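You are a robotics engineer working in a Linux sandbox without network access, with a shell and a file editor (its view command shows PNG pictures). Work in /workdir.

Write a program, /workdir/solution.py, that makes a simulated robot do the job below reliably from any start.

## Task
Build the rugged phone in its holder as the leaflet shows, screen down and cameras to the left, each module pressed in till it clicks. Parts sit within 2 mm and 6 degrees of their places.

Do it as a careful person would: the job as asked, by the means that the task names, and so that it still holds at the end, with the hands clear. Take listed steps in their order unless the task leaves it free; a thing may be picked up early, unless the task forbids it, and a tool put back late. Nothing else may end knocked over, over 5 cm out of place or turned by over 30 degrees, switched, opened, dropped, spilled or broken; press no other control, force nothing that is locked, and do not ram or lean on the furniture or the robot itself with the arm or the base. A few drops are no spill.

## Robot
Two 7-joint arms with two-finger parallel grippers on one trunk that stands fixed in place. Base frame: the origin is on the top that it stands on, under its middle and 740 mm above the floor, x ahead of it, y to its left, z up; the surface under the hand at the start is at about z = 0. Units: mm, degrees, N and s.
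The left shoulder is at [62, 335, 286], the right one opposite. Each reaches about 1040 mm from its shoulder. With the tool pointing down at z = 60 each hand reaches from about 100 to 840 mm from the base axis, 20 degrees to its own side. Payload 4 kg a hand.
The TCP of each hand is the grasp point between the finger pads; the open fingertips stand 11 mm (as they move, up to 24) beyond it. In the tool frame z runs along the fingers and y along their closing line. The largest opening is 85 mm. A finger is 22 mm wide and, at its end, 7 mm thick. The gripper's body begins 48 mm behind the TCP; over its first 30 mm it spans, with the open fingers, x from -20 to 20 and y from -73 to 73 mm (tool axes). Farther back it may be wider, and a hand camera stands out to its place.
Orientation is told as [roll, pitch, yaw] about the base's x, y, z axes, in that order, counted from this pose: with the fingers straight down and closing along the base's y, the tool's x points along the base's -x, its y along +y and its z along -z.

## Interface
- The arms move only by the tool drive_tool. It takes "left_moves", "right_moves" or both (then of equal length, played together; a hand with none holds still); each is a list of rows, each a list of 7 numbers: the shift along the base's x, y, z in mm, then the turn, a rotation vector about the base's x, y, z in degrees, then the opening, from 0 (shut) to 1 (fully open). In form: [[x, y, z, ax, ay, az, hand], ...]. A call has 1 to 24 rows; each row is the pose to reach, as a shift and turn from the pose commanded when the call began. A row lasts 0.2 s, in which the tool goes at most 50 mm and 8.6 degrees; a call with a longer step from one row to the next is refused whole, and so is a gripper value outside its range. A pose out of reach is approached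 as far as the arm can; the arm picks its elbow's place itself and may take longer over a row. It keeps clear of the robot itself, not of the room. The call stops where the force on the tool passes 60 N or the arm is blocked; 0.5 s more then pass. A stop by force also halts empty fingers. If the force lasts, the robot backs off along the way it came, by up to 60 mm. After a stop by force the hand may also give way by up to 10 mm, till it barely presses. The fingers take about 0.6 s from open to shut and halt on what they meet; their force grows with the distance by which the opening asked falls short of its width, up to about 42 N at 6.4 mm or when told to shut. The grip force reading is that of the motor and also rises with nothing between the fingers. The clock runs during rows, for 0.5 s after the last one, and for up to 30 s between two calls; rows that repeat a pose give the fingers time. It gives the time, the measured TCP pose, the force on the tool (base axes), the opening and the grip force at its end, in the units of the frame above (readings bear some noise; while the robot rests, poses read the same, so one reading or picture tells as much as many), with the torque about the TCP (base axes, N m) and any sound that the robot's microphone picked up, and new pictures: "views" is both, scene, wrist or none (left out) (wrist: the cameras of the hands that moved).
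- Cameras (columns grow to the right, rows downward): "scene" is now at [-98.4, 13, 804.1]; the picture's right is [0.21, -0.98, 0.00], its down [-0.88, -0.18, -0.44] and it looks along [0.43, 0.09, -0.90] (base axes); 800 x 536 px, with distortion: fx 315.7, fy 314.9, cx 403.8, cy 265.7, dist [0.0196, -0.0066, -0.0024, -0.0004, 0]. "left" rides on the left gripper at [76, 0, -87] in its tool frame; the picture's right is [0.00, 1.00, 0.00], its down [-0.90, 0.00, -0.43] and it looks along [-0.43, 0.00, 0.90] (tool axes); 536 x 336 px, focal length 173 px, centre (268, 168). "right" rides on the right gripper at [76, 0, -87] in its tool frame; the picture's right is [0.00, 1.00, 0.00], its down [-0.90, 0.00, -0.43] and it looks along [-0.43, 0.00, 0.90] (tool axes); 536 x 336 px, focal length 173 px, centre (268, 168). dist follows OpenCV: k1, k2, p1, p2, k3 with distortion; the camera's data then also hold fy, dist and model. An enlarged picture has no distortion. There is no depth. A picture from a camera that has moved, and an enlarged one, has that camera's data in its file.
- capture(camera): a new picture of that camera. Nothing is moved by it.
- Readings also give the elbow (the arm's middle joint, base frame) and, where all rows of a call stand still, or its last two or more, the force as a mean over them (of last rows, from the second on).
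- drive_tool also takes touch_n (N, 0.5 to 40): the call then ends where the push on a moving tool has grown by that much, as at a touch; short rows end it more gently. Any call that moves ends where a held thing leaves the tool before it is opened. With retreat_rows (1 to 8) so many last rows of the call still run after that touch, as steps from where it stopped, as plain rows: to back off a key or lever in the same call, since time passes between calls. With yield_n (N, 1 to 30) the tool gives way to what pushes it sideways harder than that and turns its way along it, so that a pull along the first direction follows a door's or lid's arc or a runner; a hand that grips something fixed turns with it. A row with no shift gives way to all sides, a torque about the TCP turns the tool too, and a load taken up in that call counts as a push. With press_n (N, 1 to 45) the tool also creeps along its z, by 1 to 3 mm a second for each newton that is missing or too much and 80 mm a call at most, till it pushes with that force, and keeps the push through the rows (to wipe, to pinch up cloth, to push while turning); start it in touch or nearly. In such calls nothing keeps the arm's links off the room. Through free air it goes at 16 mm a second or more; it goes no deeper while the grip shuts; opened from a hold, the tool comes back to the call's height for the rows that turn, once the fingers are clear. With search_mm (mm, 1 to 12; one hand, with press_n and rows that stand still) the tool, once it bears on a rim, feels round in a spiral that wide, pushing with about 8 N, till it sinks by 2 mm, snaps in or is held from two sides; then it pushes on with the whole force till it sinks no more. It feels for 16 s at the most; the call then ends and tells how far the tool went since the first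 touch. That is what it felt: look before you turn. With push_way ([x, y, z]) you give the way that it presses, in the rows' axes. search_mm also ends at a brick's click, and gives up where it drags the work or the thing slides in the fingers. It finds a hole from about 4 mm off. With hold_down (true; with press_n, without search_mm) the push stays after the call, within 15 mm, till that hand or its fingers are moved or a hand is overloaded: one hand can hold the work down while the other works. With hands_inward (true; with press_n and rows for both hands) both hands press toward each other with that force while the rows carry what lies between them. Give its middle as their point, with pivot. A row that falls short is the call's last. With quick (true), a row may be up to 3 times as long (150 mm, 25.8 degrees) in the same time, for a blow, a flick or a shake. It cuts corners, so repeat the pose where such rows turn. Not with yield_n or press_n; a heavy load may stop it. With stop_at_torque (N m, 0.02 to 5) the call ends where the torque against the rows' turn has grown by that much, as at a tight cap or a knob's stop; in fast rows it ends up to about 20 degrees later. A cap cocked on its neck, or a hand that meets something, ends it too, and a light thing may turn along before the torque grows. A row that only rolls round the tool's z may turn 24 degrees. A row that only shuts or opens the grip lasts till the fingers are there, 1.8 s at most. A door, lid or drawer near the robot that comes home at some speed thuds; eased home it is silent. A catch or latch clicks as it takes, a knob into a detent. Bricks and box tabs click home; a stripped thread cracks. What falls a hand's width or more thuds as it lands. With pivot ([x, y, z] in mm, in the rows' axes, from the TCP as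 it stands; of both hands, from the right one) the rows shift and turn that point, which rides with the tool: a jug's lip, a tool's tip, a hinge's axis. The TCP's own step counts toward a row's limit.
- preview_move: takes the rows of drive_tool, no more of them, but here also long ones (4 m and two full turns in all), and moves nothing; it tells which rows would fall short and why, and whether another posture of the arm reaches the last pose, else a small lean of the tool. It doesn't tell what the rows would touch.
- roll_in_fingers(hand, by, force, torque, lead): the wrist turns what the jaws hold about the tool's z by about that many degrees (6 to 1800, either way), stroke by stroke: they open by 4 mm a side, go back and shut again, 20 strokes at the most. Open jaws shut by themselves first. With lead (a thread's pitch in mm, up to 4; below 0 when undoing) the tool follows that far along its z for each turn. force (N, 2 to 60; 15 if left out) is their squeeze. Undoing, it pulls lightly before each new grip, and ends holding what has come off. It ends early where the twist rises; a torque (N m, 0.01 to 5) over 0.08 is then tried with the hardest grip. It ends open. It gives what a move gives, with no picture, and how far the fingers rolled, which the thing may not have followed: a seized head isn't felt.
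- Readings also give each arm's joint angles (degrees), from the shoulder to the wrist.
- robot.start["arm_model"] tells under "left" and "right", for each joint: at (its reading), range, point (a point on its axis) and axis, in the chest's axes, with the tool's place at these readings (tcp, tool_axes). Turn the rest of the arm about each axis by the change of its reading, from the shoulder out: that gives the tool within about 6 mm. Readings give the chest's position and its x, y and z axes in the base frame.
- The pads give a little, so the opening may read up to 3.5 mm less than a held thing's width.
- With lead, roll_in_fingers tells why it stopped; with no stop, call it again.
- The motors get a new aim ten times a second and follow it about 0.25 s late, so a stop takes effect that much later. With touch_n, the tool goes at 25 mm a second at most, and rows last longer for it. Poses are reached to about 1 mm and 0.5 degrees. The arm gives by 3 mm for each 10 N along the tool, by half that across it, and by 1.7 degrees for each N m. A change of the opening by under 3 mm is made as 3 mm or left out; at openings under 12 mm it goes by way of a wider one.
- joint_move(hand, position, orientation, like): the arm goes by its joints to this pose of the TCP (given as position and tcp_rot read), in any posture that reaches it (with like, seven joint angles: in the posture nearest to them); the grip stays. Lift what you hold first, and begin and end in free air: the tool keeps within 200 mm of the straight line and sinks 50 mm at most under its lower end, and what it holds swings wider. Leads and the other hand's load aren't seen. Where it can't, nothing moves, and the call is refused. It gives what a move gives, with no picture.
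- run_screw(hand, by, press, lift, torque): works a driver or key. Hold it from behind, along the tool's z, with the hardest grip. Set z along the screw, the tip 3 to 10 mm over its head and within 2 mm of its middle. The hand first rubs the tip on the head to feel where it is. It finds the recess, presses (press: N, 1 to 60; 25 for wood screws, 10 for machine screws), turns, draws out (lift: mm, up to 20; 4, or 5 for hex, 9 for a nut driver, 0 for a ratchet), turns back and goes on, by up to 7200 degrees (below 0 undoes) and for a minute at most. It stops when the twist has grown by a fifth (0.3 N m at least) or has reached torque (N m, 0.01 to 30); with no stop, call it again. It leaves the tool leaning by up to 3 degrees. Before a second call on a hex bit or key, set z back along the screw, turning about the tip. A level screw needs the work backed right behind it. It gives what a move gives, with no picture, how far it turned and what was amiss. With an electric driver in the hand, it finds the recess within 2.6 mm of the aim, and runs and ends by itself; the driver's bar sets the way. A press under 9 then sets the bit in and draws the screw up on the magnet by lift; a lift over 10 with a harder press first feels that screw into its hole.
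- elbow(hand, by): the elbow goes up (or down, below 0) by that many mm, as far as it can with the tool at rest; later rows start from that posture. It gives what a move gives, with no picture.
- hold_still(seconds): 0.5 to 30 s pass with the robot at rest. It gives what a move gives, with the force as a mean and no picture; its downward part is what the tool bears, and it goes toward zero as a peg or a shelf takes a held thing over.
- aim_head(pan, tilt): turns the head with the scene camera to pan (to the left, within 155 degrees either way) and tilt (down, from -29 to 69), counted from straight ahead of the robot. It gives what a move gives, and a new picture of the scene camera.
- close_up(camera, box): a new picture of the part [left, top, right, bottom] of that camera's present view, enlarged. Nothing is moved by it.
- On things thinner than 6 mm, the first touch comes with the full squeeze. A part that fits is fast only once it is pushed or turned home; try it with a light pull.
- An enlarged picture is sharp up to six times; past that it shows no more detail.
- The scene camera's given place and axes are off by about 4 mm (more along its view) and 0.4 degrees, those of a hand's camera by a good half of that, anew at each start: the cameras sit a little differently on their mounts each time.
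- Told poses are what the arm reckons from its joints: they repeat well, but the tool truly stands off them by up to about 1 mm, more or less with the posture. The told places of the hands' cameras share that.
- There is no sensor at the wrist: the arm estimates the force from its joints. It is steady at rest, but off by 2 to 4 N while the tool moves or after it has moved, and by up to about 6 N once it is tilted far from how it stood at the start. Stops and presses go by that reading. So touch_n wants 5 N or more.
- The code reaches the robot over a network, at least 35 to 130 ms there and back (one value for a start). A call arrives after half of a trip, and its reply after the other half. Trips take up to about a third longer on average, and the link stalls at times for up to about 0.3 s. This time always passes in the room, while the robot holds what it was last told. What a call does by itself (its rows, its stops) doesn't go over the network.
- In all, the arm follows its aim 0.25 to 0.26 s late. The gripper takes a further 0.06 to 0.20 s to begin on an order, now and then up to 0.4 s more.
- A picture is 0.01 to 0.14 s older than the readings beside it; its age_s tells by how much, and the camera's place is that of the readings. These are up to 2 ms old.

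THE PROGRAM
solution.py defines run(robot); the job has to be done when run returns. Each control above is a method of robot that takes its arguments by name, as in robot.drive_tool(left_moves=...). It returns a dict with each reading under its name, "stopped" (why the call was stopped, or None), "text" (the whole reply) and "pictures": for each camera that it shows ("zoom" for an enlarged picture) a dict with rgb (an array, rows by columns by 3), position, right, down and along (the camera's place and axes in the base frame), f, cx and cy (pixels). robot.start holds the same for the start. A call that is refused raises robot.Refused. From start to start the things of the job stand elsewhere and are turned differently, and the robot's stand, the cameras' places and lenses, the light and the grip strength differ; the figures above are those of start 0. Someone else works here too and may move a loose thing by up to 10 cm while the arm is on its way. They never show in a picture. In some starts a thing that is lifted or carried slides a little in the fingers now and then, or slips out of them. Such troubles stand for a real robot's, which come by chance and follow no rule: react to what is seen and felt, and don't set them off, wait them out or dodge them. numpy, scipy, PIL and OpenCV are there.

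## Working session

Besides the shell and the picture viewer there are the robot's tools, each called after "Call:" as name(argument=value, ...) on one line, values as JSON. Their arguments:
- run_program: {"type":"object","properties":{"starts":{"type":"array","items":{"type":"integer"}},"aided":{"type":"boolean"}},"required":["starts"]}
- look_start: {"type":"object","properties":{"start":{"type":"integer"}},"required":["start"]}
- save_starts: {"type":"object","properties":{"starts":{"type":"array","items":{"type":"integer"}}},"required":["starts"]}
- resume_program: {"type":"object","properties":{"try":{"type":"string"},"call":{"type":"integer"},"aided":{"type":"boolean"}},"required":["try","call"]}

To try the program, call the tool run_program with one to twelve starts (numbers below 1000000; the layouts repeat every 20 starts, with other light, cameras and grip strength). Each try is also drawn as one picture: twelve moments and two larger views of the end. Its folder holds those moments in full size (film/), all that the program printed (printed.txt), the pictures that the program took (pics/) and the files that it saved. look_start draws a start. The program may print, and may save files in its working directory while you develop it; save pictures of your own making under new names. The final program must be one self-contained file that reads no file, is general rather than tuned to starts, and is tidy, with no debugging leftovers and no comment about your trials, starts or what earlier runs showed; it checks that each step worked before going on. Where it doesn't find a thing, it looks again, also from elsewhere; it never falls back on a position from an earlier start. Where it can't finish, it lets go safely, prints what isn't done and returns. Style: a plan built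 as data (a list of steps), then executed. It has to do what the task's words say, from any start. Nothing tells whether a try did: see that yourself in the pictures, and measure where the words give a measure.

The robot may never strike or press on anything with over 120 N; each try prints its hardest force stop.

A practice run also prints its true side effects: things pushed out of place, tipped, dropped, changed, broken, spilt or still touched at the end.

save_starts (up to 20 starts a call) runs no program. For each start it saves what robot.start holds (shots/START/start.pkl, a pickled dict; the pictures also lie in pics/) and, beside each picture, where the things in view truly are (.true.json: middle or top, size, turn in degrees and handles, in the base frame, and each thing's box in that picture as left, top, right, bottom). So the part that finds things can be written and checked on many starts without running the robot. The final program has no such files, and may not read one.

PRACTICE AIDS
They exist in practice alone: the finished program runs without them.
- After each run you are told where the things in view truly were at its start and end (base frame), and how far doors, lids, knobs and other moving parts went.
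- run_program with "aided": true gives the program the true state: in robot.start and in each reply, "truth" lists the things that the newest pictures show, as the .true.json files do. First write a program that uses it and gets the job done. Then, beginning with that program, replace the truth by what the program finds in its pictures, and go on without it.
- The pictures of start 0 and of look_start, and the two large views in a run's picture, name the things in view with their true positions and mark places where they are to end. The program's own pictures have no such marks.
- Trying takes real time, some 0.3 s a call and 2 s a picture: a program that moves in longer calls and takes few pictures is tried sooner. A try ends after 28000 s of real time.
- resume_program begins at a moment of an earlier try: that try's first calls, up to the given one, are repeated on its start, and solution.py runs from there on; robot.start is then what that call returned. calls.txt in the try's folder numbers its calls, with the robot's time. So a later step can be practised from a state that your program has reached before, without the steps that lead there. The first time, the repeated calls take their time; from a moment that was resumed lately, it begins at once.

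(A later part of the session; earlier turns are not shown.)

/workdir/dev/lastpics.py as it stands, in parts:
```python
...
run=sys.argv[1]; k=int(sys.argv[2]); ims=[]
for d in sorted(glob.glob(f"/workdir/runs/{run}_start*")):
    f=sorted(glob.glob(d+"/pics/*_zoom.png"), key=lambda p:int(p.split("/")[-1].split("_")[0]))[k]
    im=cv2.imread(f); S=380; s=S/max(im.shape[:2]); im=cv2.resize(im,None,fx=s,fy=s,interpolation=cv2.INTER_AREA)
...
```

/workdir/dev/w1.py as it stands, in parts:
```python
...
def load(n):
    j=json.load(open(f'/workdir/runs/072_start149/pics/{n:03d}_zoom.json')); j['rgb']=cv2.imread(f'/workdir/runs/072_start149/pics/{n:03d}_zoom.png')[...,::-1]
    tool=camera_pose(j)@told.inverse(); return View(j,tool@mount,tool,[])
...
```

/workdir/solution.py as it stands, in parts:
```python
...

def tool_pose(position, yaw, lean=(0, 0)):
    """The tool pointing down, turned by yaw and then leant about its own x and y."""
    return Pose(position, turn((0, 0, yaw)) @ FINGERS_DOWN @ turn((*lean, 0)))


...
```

Call:
run_program(starts=[184,185,186,187,188,189,190,191,193,194,196,197])

```text
start 184: the program ran to its end; ended at 1238 s after 882 calls; force stops 0; side effects: none; picture: runs/079_start184/film.png
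truly, at the start (base frame, mm): screen frame middle [220.0, -3.0, 16.0], turned -95.0 degrees; vibration coin motor middle [275.0, 300.0, 15.0], turned -110.0 degrees; earpiece middle [348.0, 335.0, 16.0], turned -112.0 degrees; antenna block middle [395.0, 268.0, 16.0], turned -112.0 degrees; main board middle [367.0, -212.0, 16.0], turned -116.0 degrees; charge board middle [408.0, 319.0, 16.0], turned -101.0 degrees; loudspeaker middle [248.0, 200.0, 16.0], turned -104.0 degrees; copper shield middle [381.0, 218.0, 15.0], turned -107.0 degrees; card module middle [261.0, 250.0, 15.0], turned -100.0 degrees; large camera middle [335.0, 284.0, 17.0], turned -106.0 degrees; medium camera middle [288.0, 351.0, 16.0], turned -112.0 degrees; phone cell middle [292.0, -174.0, 17.0], turned -117.0 degrees; charging coil middle [255.0, -240.0, 14.0], turned -115.0 degrees; red power link middle [320.0, 228.0, 17.0], turned -105.0 degrees; orange bridge ribbon middle [314.0, -301.0, 17.0], turned -119.0 degrees; green back cover middle [469.0, 32.0, 7.0], turned -81.0 degrees
truly, at the end (base frame, mm): screen frame middle [373.0, 30.0, 23.0], turned -90.0 degrees; earpiece middle [373.0, 97.0, 27.0], turned -90.0 degrees; main board middle [373.0, 65.0, 27.0], turned -90.0 degrees; charge board middle [386.0, -29.0, 27.0], turned -90.0 degrees; loudspeaker middle [360.0, -29.0, 27.0], turned -90.0 degrees; copper shield middle [390.0, 61.0, 28.0], turned -90.0 degrees; card module middle [356.0, 61.0, 28.0], turned -89.0 degrees; large camera middle [356.0, 81.0, 29.0], turned -89.0 degrees; medium camera middle [373.0, 81.0, 29.0], turned -89.0 degrees; phone cell middle [373.0, 12.0, 28.0], turned -90.0 degrees; charging coil middle [363.0, 6.0, 32.0], turned -89.0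 degrees; red power link middle [359.0, 40.0, 29.0], turned -90.0 degrees; orange bridge ribbon middle [385.0, 12.0, 29.0], turned -90.0 degrees; green back cover middle [373.0, 30.0, 31.0], turned -90.0 degrees; camera window middle [373.0, 81.0, 38.0], turned -90.0 degrees; fingerprint reader middle [373.0, 54.0, 38.0], turned -96.0 degrees

start 185: the program ran to its end; ended at 1231 s after 866 calls; force stops 0; side effects: none; picture: runs/079_start185/film.png
truly, at the start (base frame, mm): screen frame middle [228.0, -21.0, 16.0], turned -74.0 degrees; earpiece middle [397.0, 321.0, 16.0], turned -83.0 degrees; main board middle [301.0, -248.0, 16.0], turned -77.0 degrees; charge board middle [457.0, 337.0, 16.0], turned -71.0 degrees; loudspeaker middle [375.0, 155.0, 16.0], turned -74.0 degrees; copper shield middle [483.0, 236.0, 15.0], turned -78.0 degrees; card module middle [362.0, 205.0, 15.0], turned -70.0 degrees; large camera middle [410.0, 271.0, 17.0], turned -77.0 degrees; medium camera middle [337.0, 306.0, 16.0], turned -83.0 degrees; small camera middle [495.0, 186.0, 16.0], turned -75.0 degrees; phone cell middle [219.0, -265.0, 17.0], turned -79.0 degrees; charging coil middle [231.0, -340.0, 14.0], turned -76.0 degrees; red power link middle [424.0, 215.0, 17.0], turned -76.0 degrees; orange bridge ribbon middle [315.0, -351.0, 17.0], turned -80.0 degrees; green back cover middle [478.0, 31.0, 7.0], turned -87.0 degrees; camera window middle [257.0, -398.0, 15.0], turned -74.0 degrees
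truly, at the end (base frame, mm): screen frame middle [373.0, -20.0, 23.0], turned -90.0 degrees; earpiece middle [373.0, 48.0, 27.0], turned -90.0 degrees; main board middle [373.0, 16.0, 27.0], turned -90.0 degrees; charge board middle [386.0, -78.0, 27.0], turned -90.0 degrees; loudspeaker middle [360.0, -78.0, 27.0], turned -90.0 degrees; copper shield middle [390.0, 12.0, 28.0], turned -90.0 degrees; card module middle [356.0, 12.0, 28.0], turned -91.0 degrees; large camera middle [356.0, 31.0, 29.0], turned -89.0 degrees; medium camera middle [373.0, 31.0, 29.0], turned -89.0 degrees; phone cell middle [373.0, -38.0, 28.0], turned -90.0 degrees; charging coil middle [363.0, -44.0, 32.0], turned -90.0 degrees; red power link middle [359.0, -9.0, 29.0], turned -90.0 degrees; orange bridge ribbon middle [385.0, -38.0, 29.0], turned -90.0 degrees; green back cover middle [373.0, -20.0, 31.0], turned -90.0 degrees; camera window middle [373.0, 31.0, 38.0], turned -90.0 degrees; fingerprint reader middle [373.0, 4.0, 38.0], turned -95.0 degrees

start 186: the program ran to its end; ended at 1297 s after 886 calls; force stops 0; side effects: none; picture: runs/079_start186/film.png
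truly, at the start (base frame, mm): screen frame middle [209.0, -41.0, 16.0], turned -108.0 degrees; earpiece middle [245.0, 315.0, 16.0], turned -73.0 degrees; antenna block middle [323.0, 293.0, 16.0], turned -73.0 degrees; main board middle [363.0, -236.0, 16.0], turned -85.0 degrees; charge board middle [302.0, 340.0, 16.0], turned -61.0 degrees; loudspeaker middle [253.0, 147.0, 16.0], turned -64.0 degrees; copper shield middle [345.0, 246.0, 15.0], turned -68.0 degrees; card module middle [232.0, 194.0, 15.0], turned -60.0 degrees; large camera middle [267.0, 267.0, 17.0], turned -67.0 degrees; medium camera middle [189.0, 289.0, 16.0], turned -73.0 degrees; small camera middle [366.0, 198.0, 16.0], turned -65.0 degrees; phone cell middle [279.0, -242.0, 17.0], turned -87.0 degrees; charging coil middle [280.0, -318.0, 14.0], turned -84.0 degrees; red power link middle [291.0, 215.0, 17.0], turned -66.0 degrees; orange bridge ribbon middle [362.0, -340.0, 17.0], turned -88.0 degrees; green back cover middle [462.0, 15.0, 7.0], turned -83.0 degrees
truly, at the end (base frame, mm): screen frame middle [373.0, -20.0, 23.0], turned -90.0 degrees; main board middle [373.0, 16.0, 27.0], turned -90.0 degrees; copper shield middle [390.0, 12.0, 28.0], turned -90.0 degrees; small camera middle [389.0, 31.0, 29.0], turned -90.0 degrees; orange bridge ribbon middle [386.0, -38.0, 29.0], turned -90.0 degrees; green back cover middle [373.0, -20.0, 31.0], turned -90.0 degrees; camera window middle [373.0, 31.0, 38.0], turned -90.0 degrees; fingerprint reader middle [373.0, 4.0, 38.0], turned -97.0 degrees; orange finger grip middle [373.0, -48.0, 38.0], turned -90.0 degrees

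start 187: the program ran to its end; ended at 1368 s after 932 calls; force stops 0; side effects: none; picture: runs/079_start187/film.png
truly, at the start (base frame, mm): screen frame middle [212.0, 200.0, 16.0], turned -64.0 degrees; vibration coin motor middle [224.0, 504.0, 15.0], turned -124.0 degrees; earpiece middle [304.0, 519.0, 16.0], turned -126.0 degrees; antenna block middle [332.0, 444.0, 16.0], turned -126.0 degrees; main board middle [232.0, -20.0, 16.0], turned -77.0 degrees; charge board middle [358.0, 489.0, 16.0], turned -115.0 degrees; copper shield middle [307.0, 398.0, 15.0], turned -121.0 degrees; large camera middle [278.0, 474.0, 17.0], turned -120.0 degrees; medium camera middle [249.0, 549.0, 16.0], turned -127.0 degrees; small camera middle [282.0, 353.0, 16.0], turned -119.0 degrees; phone cell middle [150.0, -38.0, 17.0], turned -79.0 degrees; charging coil middle [162.0, -113.0, 14.0], turned -76.0 degrees; red power link middle [250.0, 423.0, 17.0], turned -120.0 degrees; orange bridge ribbon middle [246.0, -124.0, 17.0], turned -80.0 degrees; green back cover middle [484.0, 125.0, 7.0], turned -95.0 degrees; camera window middle [188.0, -171.0, 15.0], turned -74.0 degrees
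truly, at the end (base frame, mm): screen frame middle [373.0, 180.0, 23.0], turned -90.0 degrees; vibration coin motor middle [355.0, 247.0, 26.0], turned -96.0 degrees; earpiece middle [373.0, 247.0, 27.0], turned -89.0 degrees; antenna block middle [391.0, 247.0, 27.0], turned -89.0 degrees; charge board middle [386.0, 121.0, 27.0], turned -88.0 degrees; copper shield middle [390.0, 212.0, 28.0], turned -90.0 degrees; large camera middle [356.0, 231.0, 29.0], turned -89.0 degrees; medium camera middle [373.0, 231.0, 29.0], turned -88.0 degrees; small camera middle [389.0, 231.0, 29.0], turned -90.0 degrees; red power link middle [360.0, 190.0, 29.0], turned -90.0 degrees; green back cover middle [373.0, 180.0, 31.0], turned -90.0 degrees; camera window middle [373.0, 231.0, 38.0], turned -90.0 degrees; fingerprint reader middle [373.0, 204.0, 38.0], turned -98.0 degrees; orange finger grip middle [373.0, 152.0, 38.0], turned -90.0 degrees
camera window: the left arm did not finish a move: stopped in row 13 (left hand): the held thing left the tool; the commanded pose is now the measured one

start 188: the program ran to its end; ended at 1382 s after 907 calls; force stops 0; side effects: none; picture: runs/079_start188/film.png
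truly, at the start (base frame, mm): screen frame middle [214.0, -9.0, 16.0], turned -104.0 degrees; vibration coin motor middle [285.0, 269.0, 15.0], turned -120.0 degrees; earpiece middle [364.0, 289.0, 16.0], turned -123.0 degrees; main board middle [286.0, -206.0, 16.0], turned -66.0 degrees; charge board middle [420.0, 262.0, 16.0], turned -111.0 degrees; loudspeaker middle [240.0, 176.0, 16.0], turned -114.0 degrees; copper shield middle [375.0, 169.0, 15.0], turned -118.0 degrees; card module middle [263.0, 223.0, 15.0], turned -110.0 degrees; large camera middle [341.0, 242.0, 17.0], turned -117.0 degrees; medium camera middle [308.0, 316.0, 16.0], turned -123.0 degrees; small camera middle [352.0, 122.0, 16.0], turned -115.0 degrees; phone cell middle [209.0, -239.0, 17.0], turned -68.0 degrees; charging coil middle [235.0, -311.0, 14.0], turned -65.0 degrees; red power link middle [316.0, 190.0, 17.0], turned -116.0 degrees; orange bridge ribbon middle [319.0, -305.0, 17.0], turned -69.0 degrees; green back cover middle [486.0, -42.0, 7.0], turned -98.0 degrees
truly, at the end (base frame, mm): screen frame middle [373.0, -20.0, 23.0], turned -90.0 degrees; vibration coin motor middle [355.0, 47.0, 26.0], turned -96.0 degrees; earpiece middle [373.0, 47.0, 27.0], turned -90.0 degrees; main board middle [373.0, 15.0, 27.0], turned -90.0 degrees; charge board middle [386.0, -79.0, 27.0], turned -89.0 degrees; loudspeaker middle [360.0, -79.0, 27.0], turned -90.0 degrees; copper shield middle [390.0, 11.0, 28.0], turned -90.0 degrees; card module middle [356.0, 11.0, 28.0], turned -90.0 degrees; large camera middle [356.0, 31.0, 29.0], turned -88.0 degrees; medium camera middle [373.0, 31.0, 29.0], turned -90.0 degrees; red power link middle [359.0, -10.0, 29.0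], turned -90.0 degrees; orange bridge ribbon middle [385.0, -39.0, 29.0], turned -90.0 degrees; green back cover middle [373.0, -20.0, 31.0], turned -90.0 degrees; camera window middle [373.0, 31.0, 38.0], turned -90.0 degrees; fingerprint reader middle [373.0, 4.0, 38.0], turned -96.0 degrees; orange finger grip middle [373.0, -48.0, 38.0], turned -90.0 degrees
screen frame: the right arm did not finish a move: stopped in row 5 (right hand): the held thing left the tool; the commanded pose is now the measured one

start 189: the program ran to its end; ended at 1296 s after 880 calls; force stops 0; side effects: none; picture: runs/079_start189/film.png
truly, at the start (base frame, mm): screen frame middle [138.0, -112.0, 16.0], turned -17.0 degrees; earpiece middle [82.0, 191.0, 16.0], turned -50.0 degrees; antenna block middle [162.0, 202.0, 16.0], turned -49.0 degrees; main board middle [382.0, -242.0, 16.0], turned -83.0 degrees; charge board middle [124.0, 237.0, 16.0], turned -38.0 degrees; loudspeaker middle [156.0, 40.0, 16.0], turned -41.0 degrees; copper shield middle [201.0, 167.0, 15.0], turned -44.0 degrees; card module middle [117.0, 76.0, 15.0], turned -37.0 degrees; large camera middle [121.0, 156.0, 17.0], turned -44.0 degrees; medium camera middle [40.0, 146.0, 16.0], turned -50.0 degrees; small camera middle [239.0, 132.0, 16.0], turned -42.0 degrees; phone cell middle [298.0, -250.0, 17.0], turned -85.0 degrees; charging coil middle [302.0, -326.0, 14.0], turned -82.0 degrees; red power link middle [163.0, 117.0, 17.0], turned -43.0 degrees; orange bridge ribbon middle [385.0, -346.0, 17.0], turned -86.0 degrees; green back cover middle [350.0, 35.0, 7.0], turned -55.0 degrees
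truly, at the end (base frame, mm): screen frame middle [278.0, -33.0, 23.0], turned -45.0 degrees; main board middle [253.0, -8.0, 27.0], turned -45.0 degrees; phone cell middle [291.0, -46.0, 28.0], turned -45.0 degrees; charging coil middle [288.0, -57.0, 32.0], turned -45.0 degrees; orange bridge ribbon middle [299.0, -38.0, 29.0], turned -45.0 degrees; green back cover middle [278.0, -33.0, 31.0], turned -45.0 degrees; camera window middle [242.0, 3.0, 38.0], turned -45.0 degrees; fingerprint reader middle [261.0, -16.0, 38.0], turned -51.0 degrees; orange finger grip middle [298.0, -53.0, 38.0], turned -45.0 degrees

start 190: the program ran to its end; ended at 1431 s after 951 calls; force stops 0; side effects: none; picture: runs/079_start190/film.png
truly, at the start (base frame, mm): screen frame middle [252.0, -71.0, 16.0], turned -70.0 degrees; earpiece middle [277.0, 326.0, 16.0], turned -74.0 degrees; antenna block middle [354.0, 303.0, 16.0], turned -74.0 degrees; main board middle [365.0, -260.0, 16.0], turned -84.0 degrees; charge board middle [334.0, 350.0, 16.0], turned -63.0 degrees; loudspeaker middle [281.0, 158.0, 16.0], turned -65.0 degrees; copper shield middle [375.0, 255.0, 15.0], turned -69.0 degrees; card module middle [261.0, 206.0, 15.0], turned -61.0 degrees; large camera middle [297.0, 278.0, 17.0], turned -68.0 degrees; medium camera middle [220.0, 302.0, 16.0], turned -74.0 degrees; small camera middle [395.0, 207.0, 16.0], turned -66.0 degrees; phone cell middle [282.0, -268.0, 17.0], turned -86.0 degrees; charging coil middle [284.0, -344.0, 14.0], turned -83.0 degrees; red power link middle [320.0, 225.0, 17.0], turned -67.0 degrees; orange bridge ribbon middle [366.0, -365.0, 17.0], turned -87.0 degrees; green back cover middle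 [473.0, 0.0, 7.0], turned -86.0 degrees
truly, at the end (base frame, mm): screen frame middle [373.0, -20.0, 23.0], turned -90.0 degrees; earpiece middle [373.0, 48.0, 27.0], turned -90.0 degrees; antenna block middle [391.0, 48.0, 27.0], turned -90.0 degrees; main board middle [373.0, 16.0, 27.0], turned -90.0 degrees; charge board middle [386.0, -78.0, 27.0], turned -88.0 degrees; loudspeaker middle [360.0, -78.0, 27.0], turned -90.0 degrees; copper shield middle [390.0, 12.0, 28.0], turned -90.0 degrees; card module middle [356.0, 12.0, 28.0], turned -90.0 degrees; large camera middle [356.0, 31.0, 29.0], turned -89.0 degrees; small camera middle [389.0, 31.0, 29.0], turned -90.0 degrees; phone cell middle [373.0, -38.0, 28.0], turned -90.0 degrees; charging coil middle [363.0, -44.0, 32.0], turned -89.0 degrees; red power link middle [359.0, -9.0, 29.0], turned -90.0 degrees; orange bridge ribbon middle [385.0, -38.0, 29.0], turned -90.0 degrees; green back cover middle [373.0, -20.0, 31.0], turned -90.0 degrees; camera window middle [373.0, 31.0, 38.0], turned -90.0 degrees
cell: the left arm did not finish a move: stopped in row 8 (left hand): the held thing left the tool; the commanded pose is now the measured one
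back cover: it is not where it was seen

start 191: the program ran to its end; ended at 1254 s after 894 calls; force stops 0; side effects: none; picture: runs/079_start191/film.png
truly, at the start (base frame, mm): screen frame middle [231.0, -71.0, 16.0], turned -102.0 degrees; vibration coin motor middle [216.0, 249.0, 15.0], turned -62.0 degrees; earpiece middle [240.0, 326.0, 16.0], turned -65.0 degrees; antenna block middle [320.0, 316.0, 16.0], turned -64.0 degrees; main board middle [286.0, -242.0, 16.0], turned -74.0 degrees; charge board middle [292.0, 359.0, 16.0], turned -53.0 degrees; loudspeaker middle [272.0, 161.0, 16.0], turned -56.0 degrees; copper shield middle [348.0, 272.0, 15.0], turned -59.0 degrees; card module middle [244.0, 205.0, 15.0], turned -52.0 degrees; large camera middle [268.0, 282.0, 17.0], turned -58.0 degrees; medium camera middle [188.0, 292.0, 16.0], turned -65.0 degrees; small camera middle [376.0, 228.0, 16.0], turned -57.0 degrees; phone cell middle [205.0, -263.0, 17.0], turned -76.0 degrees; charging coil middle [220.0, -338.0, 14.0], turned -73.0 degrees; red power link middle [299.0, 233.0, 17.0], turned -58.0 degrees; orange bridge ribbon middle [305.0, -344.0, 17.0], turned -77.0 degrees
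truly, at the end (base frame, mm): screen frame middle [373.0, -20.0, 23.0], turned -90.0 degrees; antenna block middle [391.0, 48.0, 27.0], turned -90.0 degrees; main board middle [373.0, 16.0, 27.0], turned -90.0 degrees; charge board middle [386.0, -78.0, 27.0], turned -90.0 degrees; loudspeaker middle [360.0, -78.0, 27.0], turned -90.0 degrees; copper shield middle [390.0, 12.0, 28.0], turned -90.0 degrees; large camera middle [356.0, 31.0, 29.0], turned -89.0 degrees; small camera middle [389.0, 31.0, 29.0], turned -93.0 degrees; red power link middle [359.0, -9.0, 29.0], turned -90.0 degrees; green back cover middle [373.0, -20.0, 31.0], turned -90.0 degrees; camera window middle [373.0, 31.0, 38.0], turned -90.0 degrees; fingerprint reader middle [373.0, 4.0, 38.0], turned -97.0 degrees; orange finger grip middle [373.0, -48.0, 38.0], turned -90.0 degrees

start 193: the program ran to its end; ended at 1449 s after 993 calls; force stops 0; side effects: none; picture: runs/079_start193/film.png
truly, at the start (base frame, mm): screen frame middle [236.0, -35.0, 16.0], turned -80.0 degrees; earpiece middle [269.0, 315.0, 16.0], turned -73.0 degrees; antenna block middle [347.0, 292.0, 16.0], turned -73.0 degrees; main board middle [328.0, -262.0, 16.0], turned -127.0 degrees; charge board middle [326.0, 340.0, 16.0], turned -62.0 degrees; loudspeaker middle [276.0, 147.0, 16.0], turned -64.0 degrees; copper shield middle [368.0, 245.0, 15.0], turned -68.0 degrees; card module middle [255.0, 194.0, 15.0], turned -61.0 degrees; large camera middle [291.0, 267.0, 17.0], turned -67.0 degrees; medium camera middle [213.0, 289.0, 16.0], turned -73.0 degrees; small camera middle [390.0, 198.0, 16.0], turned -66.0 degrees; phone cell middle [262.0, -211.0, 17.0], turned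 -129.0 degrees; charging coil middle [212.0, -268.0, 14.0], turned -126.0 degrees; red power link middle [314.0, 214.0, 17.0], turned -66.0 degrees; orange bridge ribbon middle [258.0, -339.0, 17.0], turned -130.0 degrees; green back cover middle [467.0, -46.0, 7.0], turned -80.0 degrees
truly, at the end (base frame, mm): screen frame middle [373.0, -20.0, 23.0], turned -90.0 degrees; earpiece middle [373.0, 47.0, 27.0], turned -90.0 degrees; antenna block middle [391.0, 47.0, 27.0], turned -90.0 degrees; main board middle [373.0, 15.0, 27.0], turned -90.0 degrees; charge board middle [386.0, -79.0, 27.0], turned -90.0 degrees; loudspeaker middle [360.0, -79.0, 27.0], turned -90.0 degrees; copper shield middle [390.0, 11.0, 28.0], turned -90.0 degrees; card module middle [356.0, 11.0, 28.0], turned -90.0 degrees; large camera middle [356.0, 31.0, 29.0], turned -88.0 degrees; small camera middle [389.0, 31.0, 29.0], turned -90.0 degrees; phone cell middle [373.0, -38.0, 28.0], turned -90.0 degrees; red power link middle [359.0, -10.0, 29.0], turned -90.0 degrees; green back cover middle [373.0, -20.0, 31.0], turned -90.0 degrees; camera window middle [373.0, 31.0, 38.0], turned -91.0 degrees; fingerprint reader middle [373.0, 4.0, 38.0], turned -96.0 degrees; orange finger grip middle [373.0, -48.0, 38.0], turned -90.0 degrees
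power link: the left arm did not finish a move: stopped in row 8 (left hand): the held thing left the tool; the commanded pose is now the measured one
charging coil: the left arm did not finish a move: stopped in row 7 (left hand): the held thing left the tool; the commanded pose is now the measured one

start 194: the program ran to its end; ended at 1306 s after 912 calls; force stops 0; side effects: none; picture: runs/079_start194/film.png
truly, at the start (base frame, mm): screen frame middle [218.0, 171.0, 16.0], turned -53.0 degrees; vibration coin motor middle [234.0, 462.0, 15.0], turned -125.0 degrees; earpiece middle [314.0, 475.0, 16.0], turned -128.0 degrees; antenna block middle [341.0, 399.0, 16.0], turned -127.0 degrees; main board middle [302.0, -51.0, 16.0], turned -115.0 degrees; charge board middle [368.0, 444.0, 16.0], turned -116.0 degrees; loudspeaker middle [182.0, 372.0, 16.0], turned -119.0 degrees; copper shield middle [315.0, 354.0, 15.0], turned -122.0 degrees; card module middle [208.0, 417.0, 15.0], turned -115.0 degrees; large camera middle [288.0, 431.0, 17.0], turned -122.0 degrees; medium camera middle [261.0, 507.0, 16.0], turned -128.0 degrees; small camera middle [289.0, 309.0, 16.0], turned -120.0 degrees; phone cell middle [226.0, -14.0, 17.0], turned -117.0 degrees; charging coil middle [189.0, -81.0, 14.0], turned -114.0 degrees; red power link middle [258.0, 380.0, 17.0], turned -121.0 degrees; orange bridge ribbon middle [249.0, -141.0, 17.0], turned -118.0 degrees
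truly, at the end (base frame, mm): screen frame middle [373.0, 180.0, 23.0], turned -90.0 degrees; earpiece middle [373.0, 248.0, 27.0], turned -90.0 degrees; antenna block middle [391.0, 248.0, 27.0], turned -90.0 degrees; charge board middle [386.0, 122.0, 27.0], turned -89.0 degrees; copper shield middle [390.0, 211.0, 28.0], turned -90.0 degrees; large camera middle [357.0, 231.0, 29.0], turned -89.0 degrees; small camera middle [390.0, 231.0, 29.0], turned -90.0 degrees; green back cover middle [373.0, 180.0, 31.0], turned -90.0 degrees; camera window middle [373.0, 231.0, 38.0], turned -90.0 degrees; fingerprint reader middle [373.0, 204.0, 38.0], turned -97.0 degrees; orange finger grip middle [373.0, 152.0, 38.0], turned -90.0 degrees
copper shield: the fingers missed it
bridge ribbon: the left arm did not finish a move: stopped in row 14 (left hand): the held thing left the tool; the commanded pose is now the measured one

start 196: the program ran to its end; ended at 1278 s after 876 calls; force stops 0; side effects: none; picture: runs/079_start196/film.png
truly, at the start (base frame, mm): screen frame middle [206.0, 8.0, 16.0], turned -91.0 degrees; antenna block middle [447.0, 300.0, 16.0], turned -135.0 degrees; main board middle [403.0, -193.0, 16.0], turned -109.0 degrees; charge board middle [479.0, 341.0, 16.0], turned -124.0 degrees; loudspeaker middle [285.0, 295.0, 16.0], turned -127.0 degrees; copper shield middle [415.0, 259.0, 15.0], turned -130.0 degrees; card module middle [318.0, 336.0, 15.0], turned -123.0 degrees; large camera middle [398.0, 338.0, 17.0], turned -129.0 degrees; medium camera middle [382.0, 418.0, 16.0], turned -136.0 degrees; small camera middle [383.0, 218.0, 16.0], turned -128.0 degrees; phone cell middle [324.0,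 -165.0, 17.0], turned -110.0 degrees; charging coil middle [294.0, -235.0, 14.0], turned -107.0 degrees; red power link middle [363.0, 293.0, 17.0], turned -128.0 degrees; orange bridge ribbon middle [361.0, -288.0, 17.0], turned -111.0 degrees; green back cover middle [474.0, -4.0, 7.0], turned 101.0 degrees; camera window middle [287.0, -298.0, 15.0], turned -105.0 degrees
truly, at the end (base frame, mm): screen frame middle [373.0, 30.0, 23.0], turned -90.0 degrees; main board middle [373.0, 65.0, 27.0], turned -90.0 degrees; charge board middle [386.0, -29.0, 27.0], turned -89.0 degrees; loudspeaker middle [360.0, -29.0, 27.0], turned -90.0 degrees; copper shield middle [390.0, 61.0, 28.0], turned -90.0 degrees; card module middle [356.0, 61.0, 28.0], turned -90.0 degrees; large camera middle [356.0, 81.0, 29.0], turned -89.0 degrees; medium camera middle [373.0, 81.0, 29.0], turned -90.0 degrees; phone cell middle [373.0, 12.0, 28.0], turned -90.0 degrees; charging coil middle [363.0, 6.0, 32.0], turned -90.0 degrees; red power link middle [359.0, 40.0, 29.0], turned -90.0 degrees; orange bridge ribbon middle [385.0, 11.0, 29.0], turned -90.0 degrees; green back cover middle [373.0, 30.0, 31.0], turned -90.0 degrees; camera window middle [373.0, 81.0, 38.0], turned -90.0 degrees; fingerprint reader middle [373.0, 54.0, 38.0], turned -97.0 degrees; orange finger grip middle [373.0, 2.0, 38.0], turned -90.0 degrees
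back cover: what lies there is something else

start 197: the program ran to its end; ended at 1210 s after 866 calls; force stops 0; side effects: none; picture: runs/079_start197/film.png
truly, at the start (base frame, mm): screen frame middle [205.0, 151.0, 16.0], turned -83.0 degrees; vibration coin motor middle [206.0, 412.0, 15.0], turned -111.0 degrees; earpiece middle [280.0, 445.0, 16.0], turned -113.0 degrees; antenna block middle [325.0, 378.0, 16.0], turned -113.0 degrees; main board middle [303.0, -48.0, 16.0], turned -98.0 degrees; charge board middle [339.0, 428.0, 16.0], turned -102.0 degrees; loudspeaker middle [177.0, 312.0, 16.0], turned -105.0 degrees; copper shield middle [310.0, 328.0, 15.0], turned -108.0 degrees; card module middle [191.0, 362.0, 15.0], turned -101.0 degrees; large camera middle [265.0, 395.0, 17.0], turned -107.0 degrees; small camera middle [296.0, 278.0, 16.0], turned -106.0 degrees; phone cell middle [220.0, -34.0, 17.0], turned -100.0 degrees; charging coil middle [204.0, -109.0, 14.0], turned -97.0 degrees; red power link middle [249.0, 339.0, 17.0], turned -106.0 degrees; orange bridge ribbon middle [279.0, -149.0, 17.0], turned -101.0 degrees; green back cover middle [467.0, 140.0, 7.0], turned -100.0 degrees
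truly, at the end (base frame, mm): screen frame middle [373.0, 130.0, 23.0], turned -90.0 degrees; earpiece middle [373.0, 198.0, 27.0], turned -90.0 degrees; antenna block middle [391.0, 198.0, 27.0], turned -90.0 degrees; main board middle [373.0, 166.0, 27.0], turned -90.0 degrees; charge board middle [386.0, 72.0, 27.0], turned -90.0 degrees; copper shield middle [390.0, 162.0, 28.0], turned -90.0 degrees; large camera middle [356.0, 181.0, 29.0], turned -90.0 degrees; small camera middle [389.0, 181.0, 29.0], turned -90.0 degrees; green back cover middle [373.0, 130.0, 31.0], turned -90.0 degrees; camera window middle [373.0, 181.0, 38.0], turned -90.0 degrees; fingerprint reader middle [373.0, 154.0, 38.0], turned -97.0 degrees; orange finger grip middle [373.0, 102.0, 38.0], turned -90.0 degrees
```

```bash
cd /workdir && cat > dev/inside.py <<'E'
import cv2, numpy as np, glob, json
run="079"
centre={184:(373,30),185:(373,-20),186:(373,-20),187:(373,180),188:(373,-20),189:(278,-33),190:(373,-20),191:(373,-20),193:(373,-20),194:(373,180),196:(373,30),197:(373,130)}
ins,outs=[],[]
for d in sorted(glob.glob(f"/workdir/runs/{run}_start*")):
    s=int(d.split("start")[-1]); cx,cy=centre[s]; a=np.radians(-45 if s==189 else -90)
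    fs=sorted(glob.glob(d+"/pics/*_zoom.png"), key=lambda p:int(p.split("/")[-1].split("_")[0]))
    k=3.0
    U,V=np.meshgrid(np.arange(-84,84,1/k),np.arange(40,-40,-1/k))
    def ortho(f,h):
        P=np.stack([cx+U*np.cos(a)-V*np.sin(a),cy+U*np.sin(a)+V*np.cos(a),np.full_like(U,h)],-1)
        j=json.load(open(f[:-3]+"json")); im=cv2.imread(f)
        Q=P-np.array(j["position"]); z=Q@np.array(j["along"])
        x=j["cx"]+j["f"]*(Q@np.array(j["right"]))/z; y=j["cy"]+j["f"]*(Q@np.array(j["down"]))/z
        inside=(z>0)&(x>=0)&(y>=0)&(x<im.shape[1])&(y<im.shape[0])
        return cv2.remap(im,x.astype(np.float32),y.astype(np.float32),cv2.INTER_LINEAR), inside.mean(), j["f"]/np.median(z)
    for h,m,dst in ((31.0,(abs(U-10)<20)&(abs(V-13)<2),ins),(40.0,(abs(U-28)<20)&(abs(V-7)<1),outs)):
        for f in fs[::-1][:90]:
            o,share,res=ortho(f,h)
            if share<0.85 or res<1.2: continue
            hs=cv2.cvtColor(o,cv2.COLOR_BGR2HSV)
            if ((hs[m][:,0]<25)&(hs[m][:,1]>110)).mean()>0.7: break
        cv2.putText(o,f"{s} {f.split('/')[-1][:4]}",(4,16),0,0.55,(0,0,255),2); dst.append(o)
for n,ims in (("inside",ins),("outside",outs)):
    cv2.imwrite(f"/workdir/pics/{n}.png",np.vstack([np.hstack(ims[i:i+3]) for i in range(0,12,3)]))
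E
python dev/inside.py; grep -l "Stopped at" runs/079_start*/printed.txt; cmp solution.py runs/079_start197/solution.py && echo same; cp solution.py solution_079.py; grep -n -i "open(\|imwrite\|truth\|debug\|trial\|todo\|pickle\|start [0-9]" solution.py; python -m pyflakes solution.py 2>&1 | head; sed -n 1,30p solution.py
```

```text
same
python3.13: No module named pyflakes
"""Builds the rugged phone in its holder, part by part, in the order of the leaflet.

Every part is found in pictures, gripped near the fingertips, set on its seat, looked at and then
pressed with the shut fingertips till it clicks. Lengths are in mm, angles in degrees. A part's own
frame has u along the phone (cameras at -u), v across it and z up from the part's foot.
"""
from contextlib import contextmanager, suppress
from copy import copy
from dataclasses import dataclass, replace
from functools import cached_property, lru_cache
from itertools import product

import cv2
import numpy as np
from scipy.optimize import least_squares
from scipy.sparse import coo_matrix
from scipy.sparse.csgraph import dijkstra
from scipy.spatial.transform import Rotation


class Trouble(Exception):
    """Something that did not work out; the step may be tried again."""


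# ---------------------------------------------------------------- geometry

SIGNS = (-1, 1)


def turn(vector):
```

View /workdir/pics/inside.png

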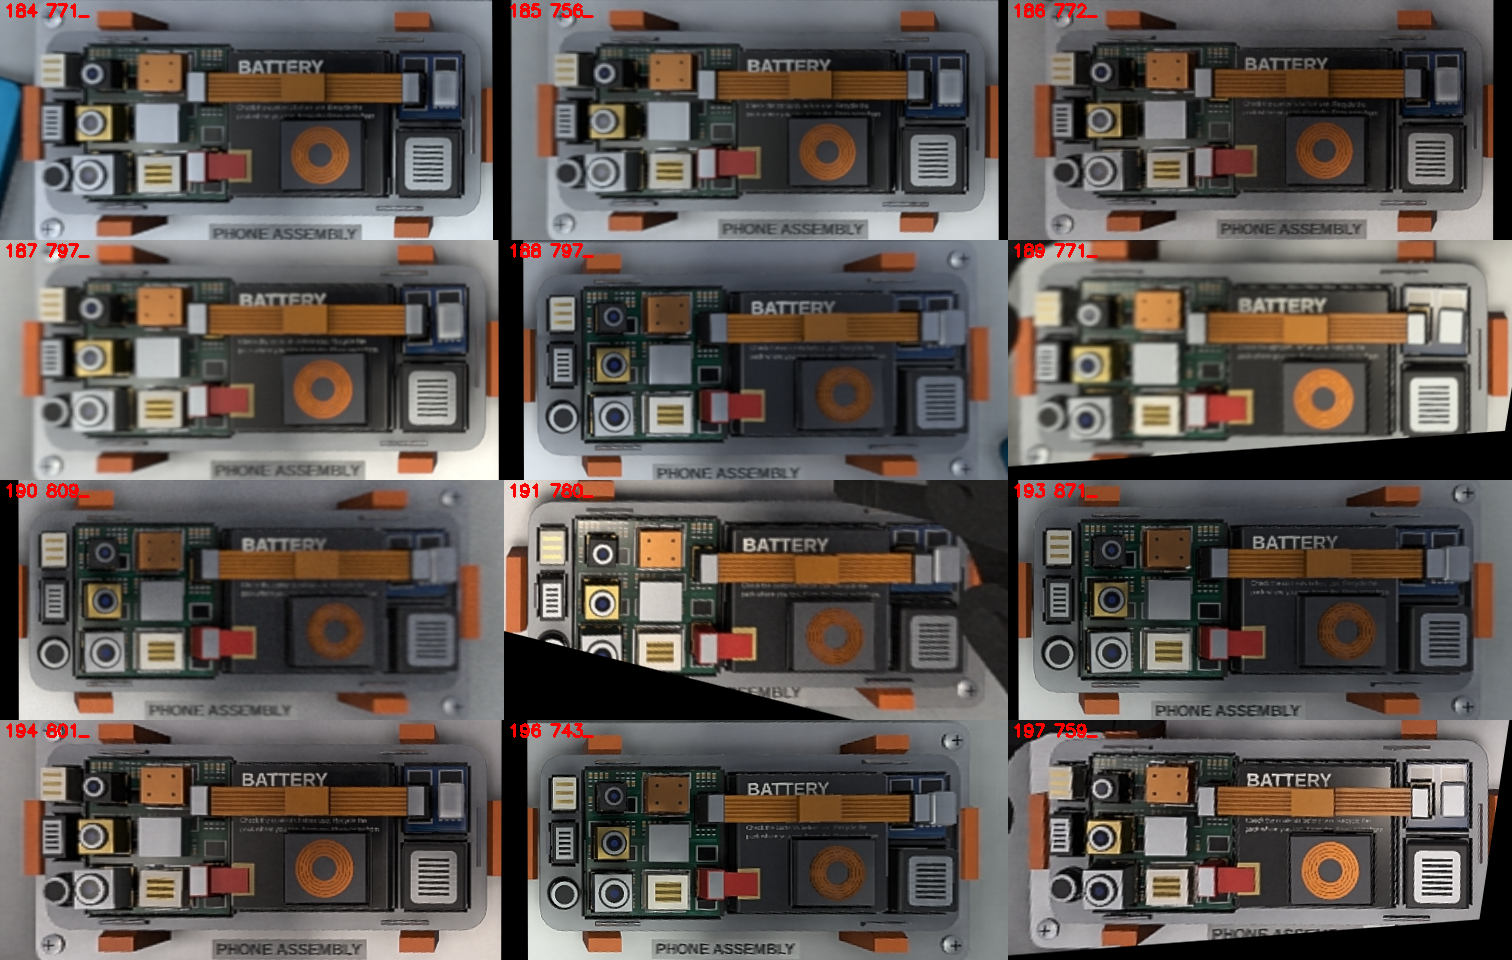

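View /workdir/pics/outside.png

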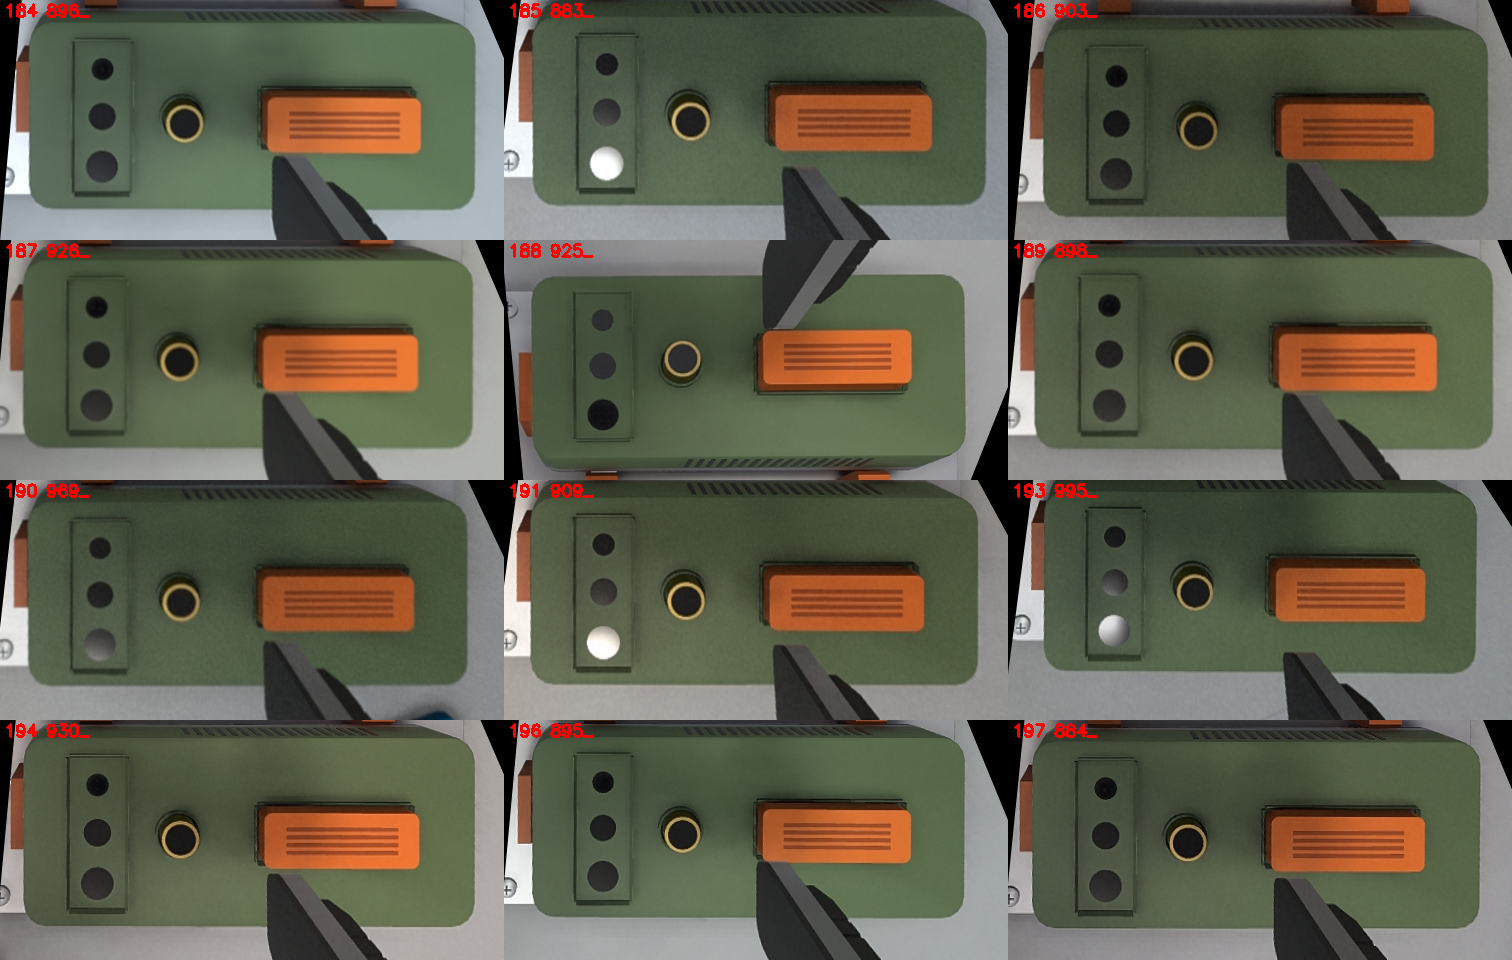

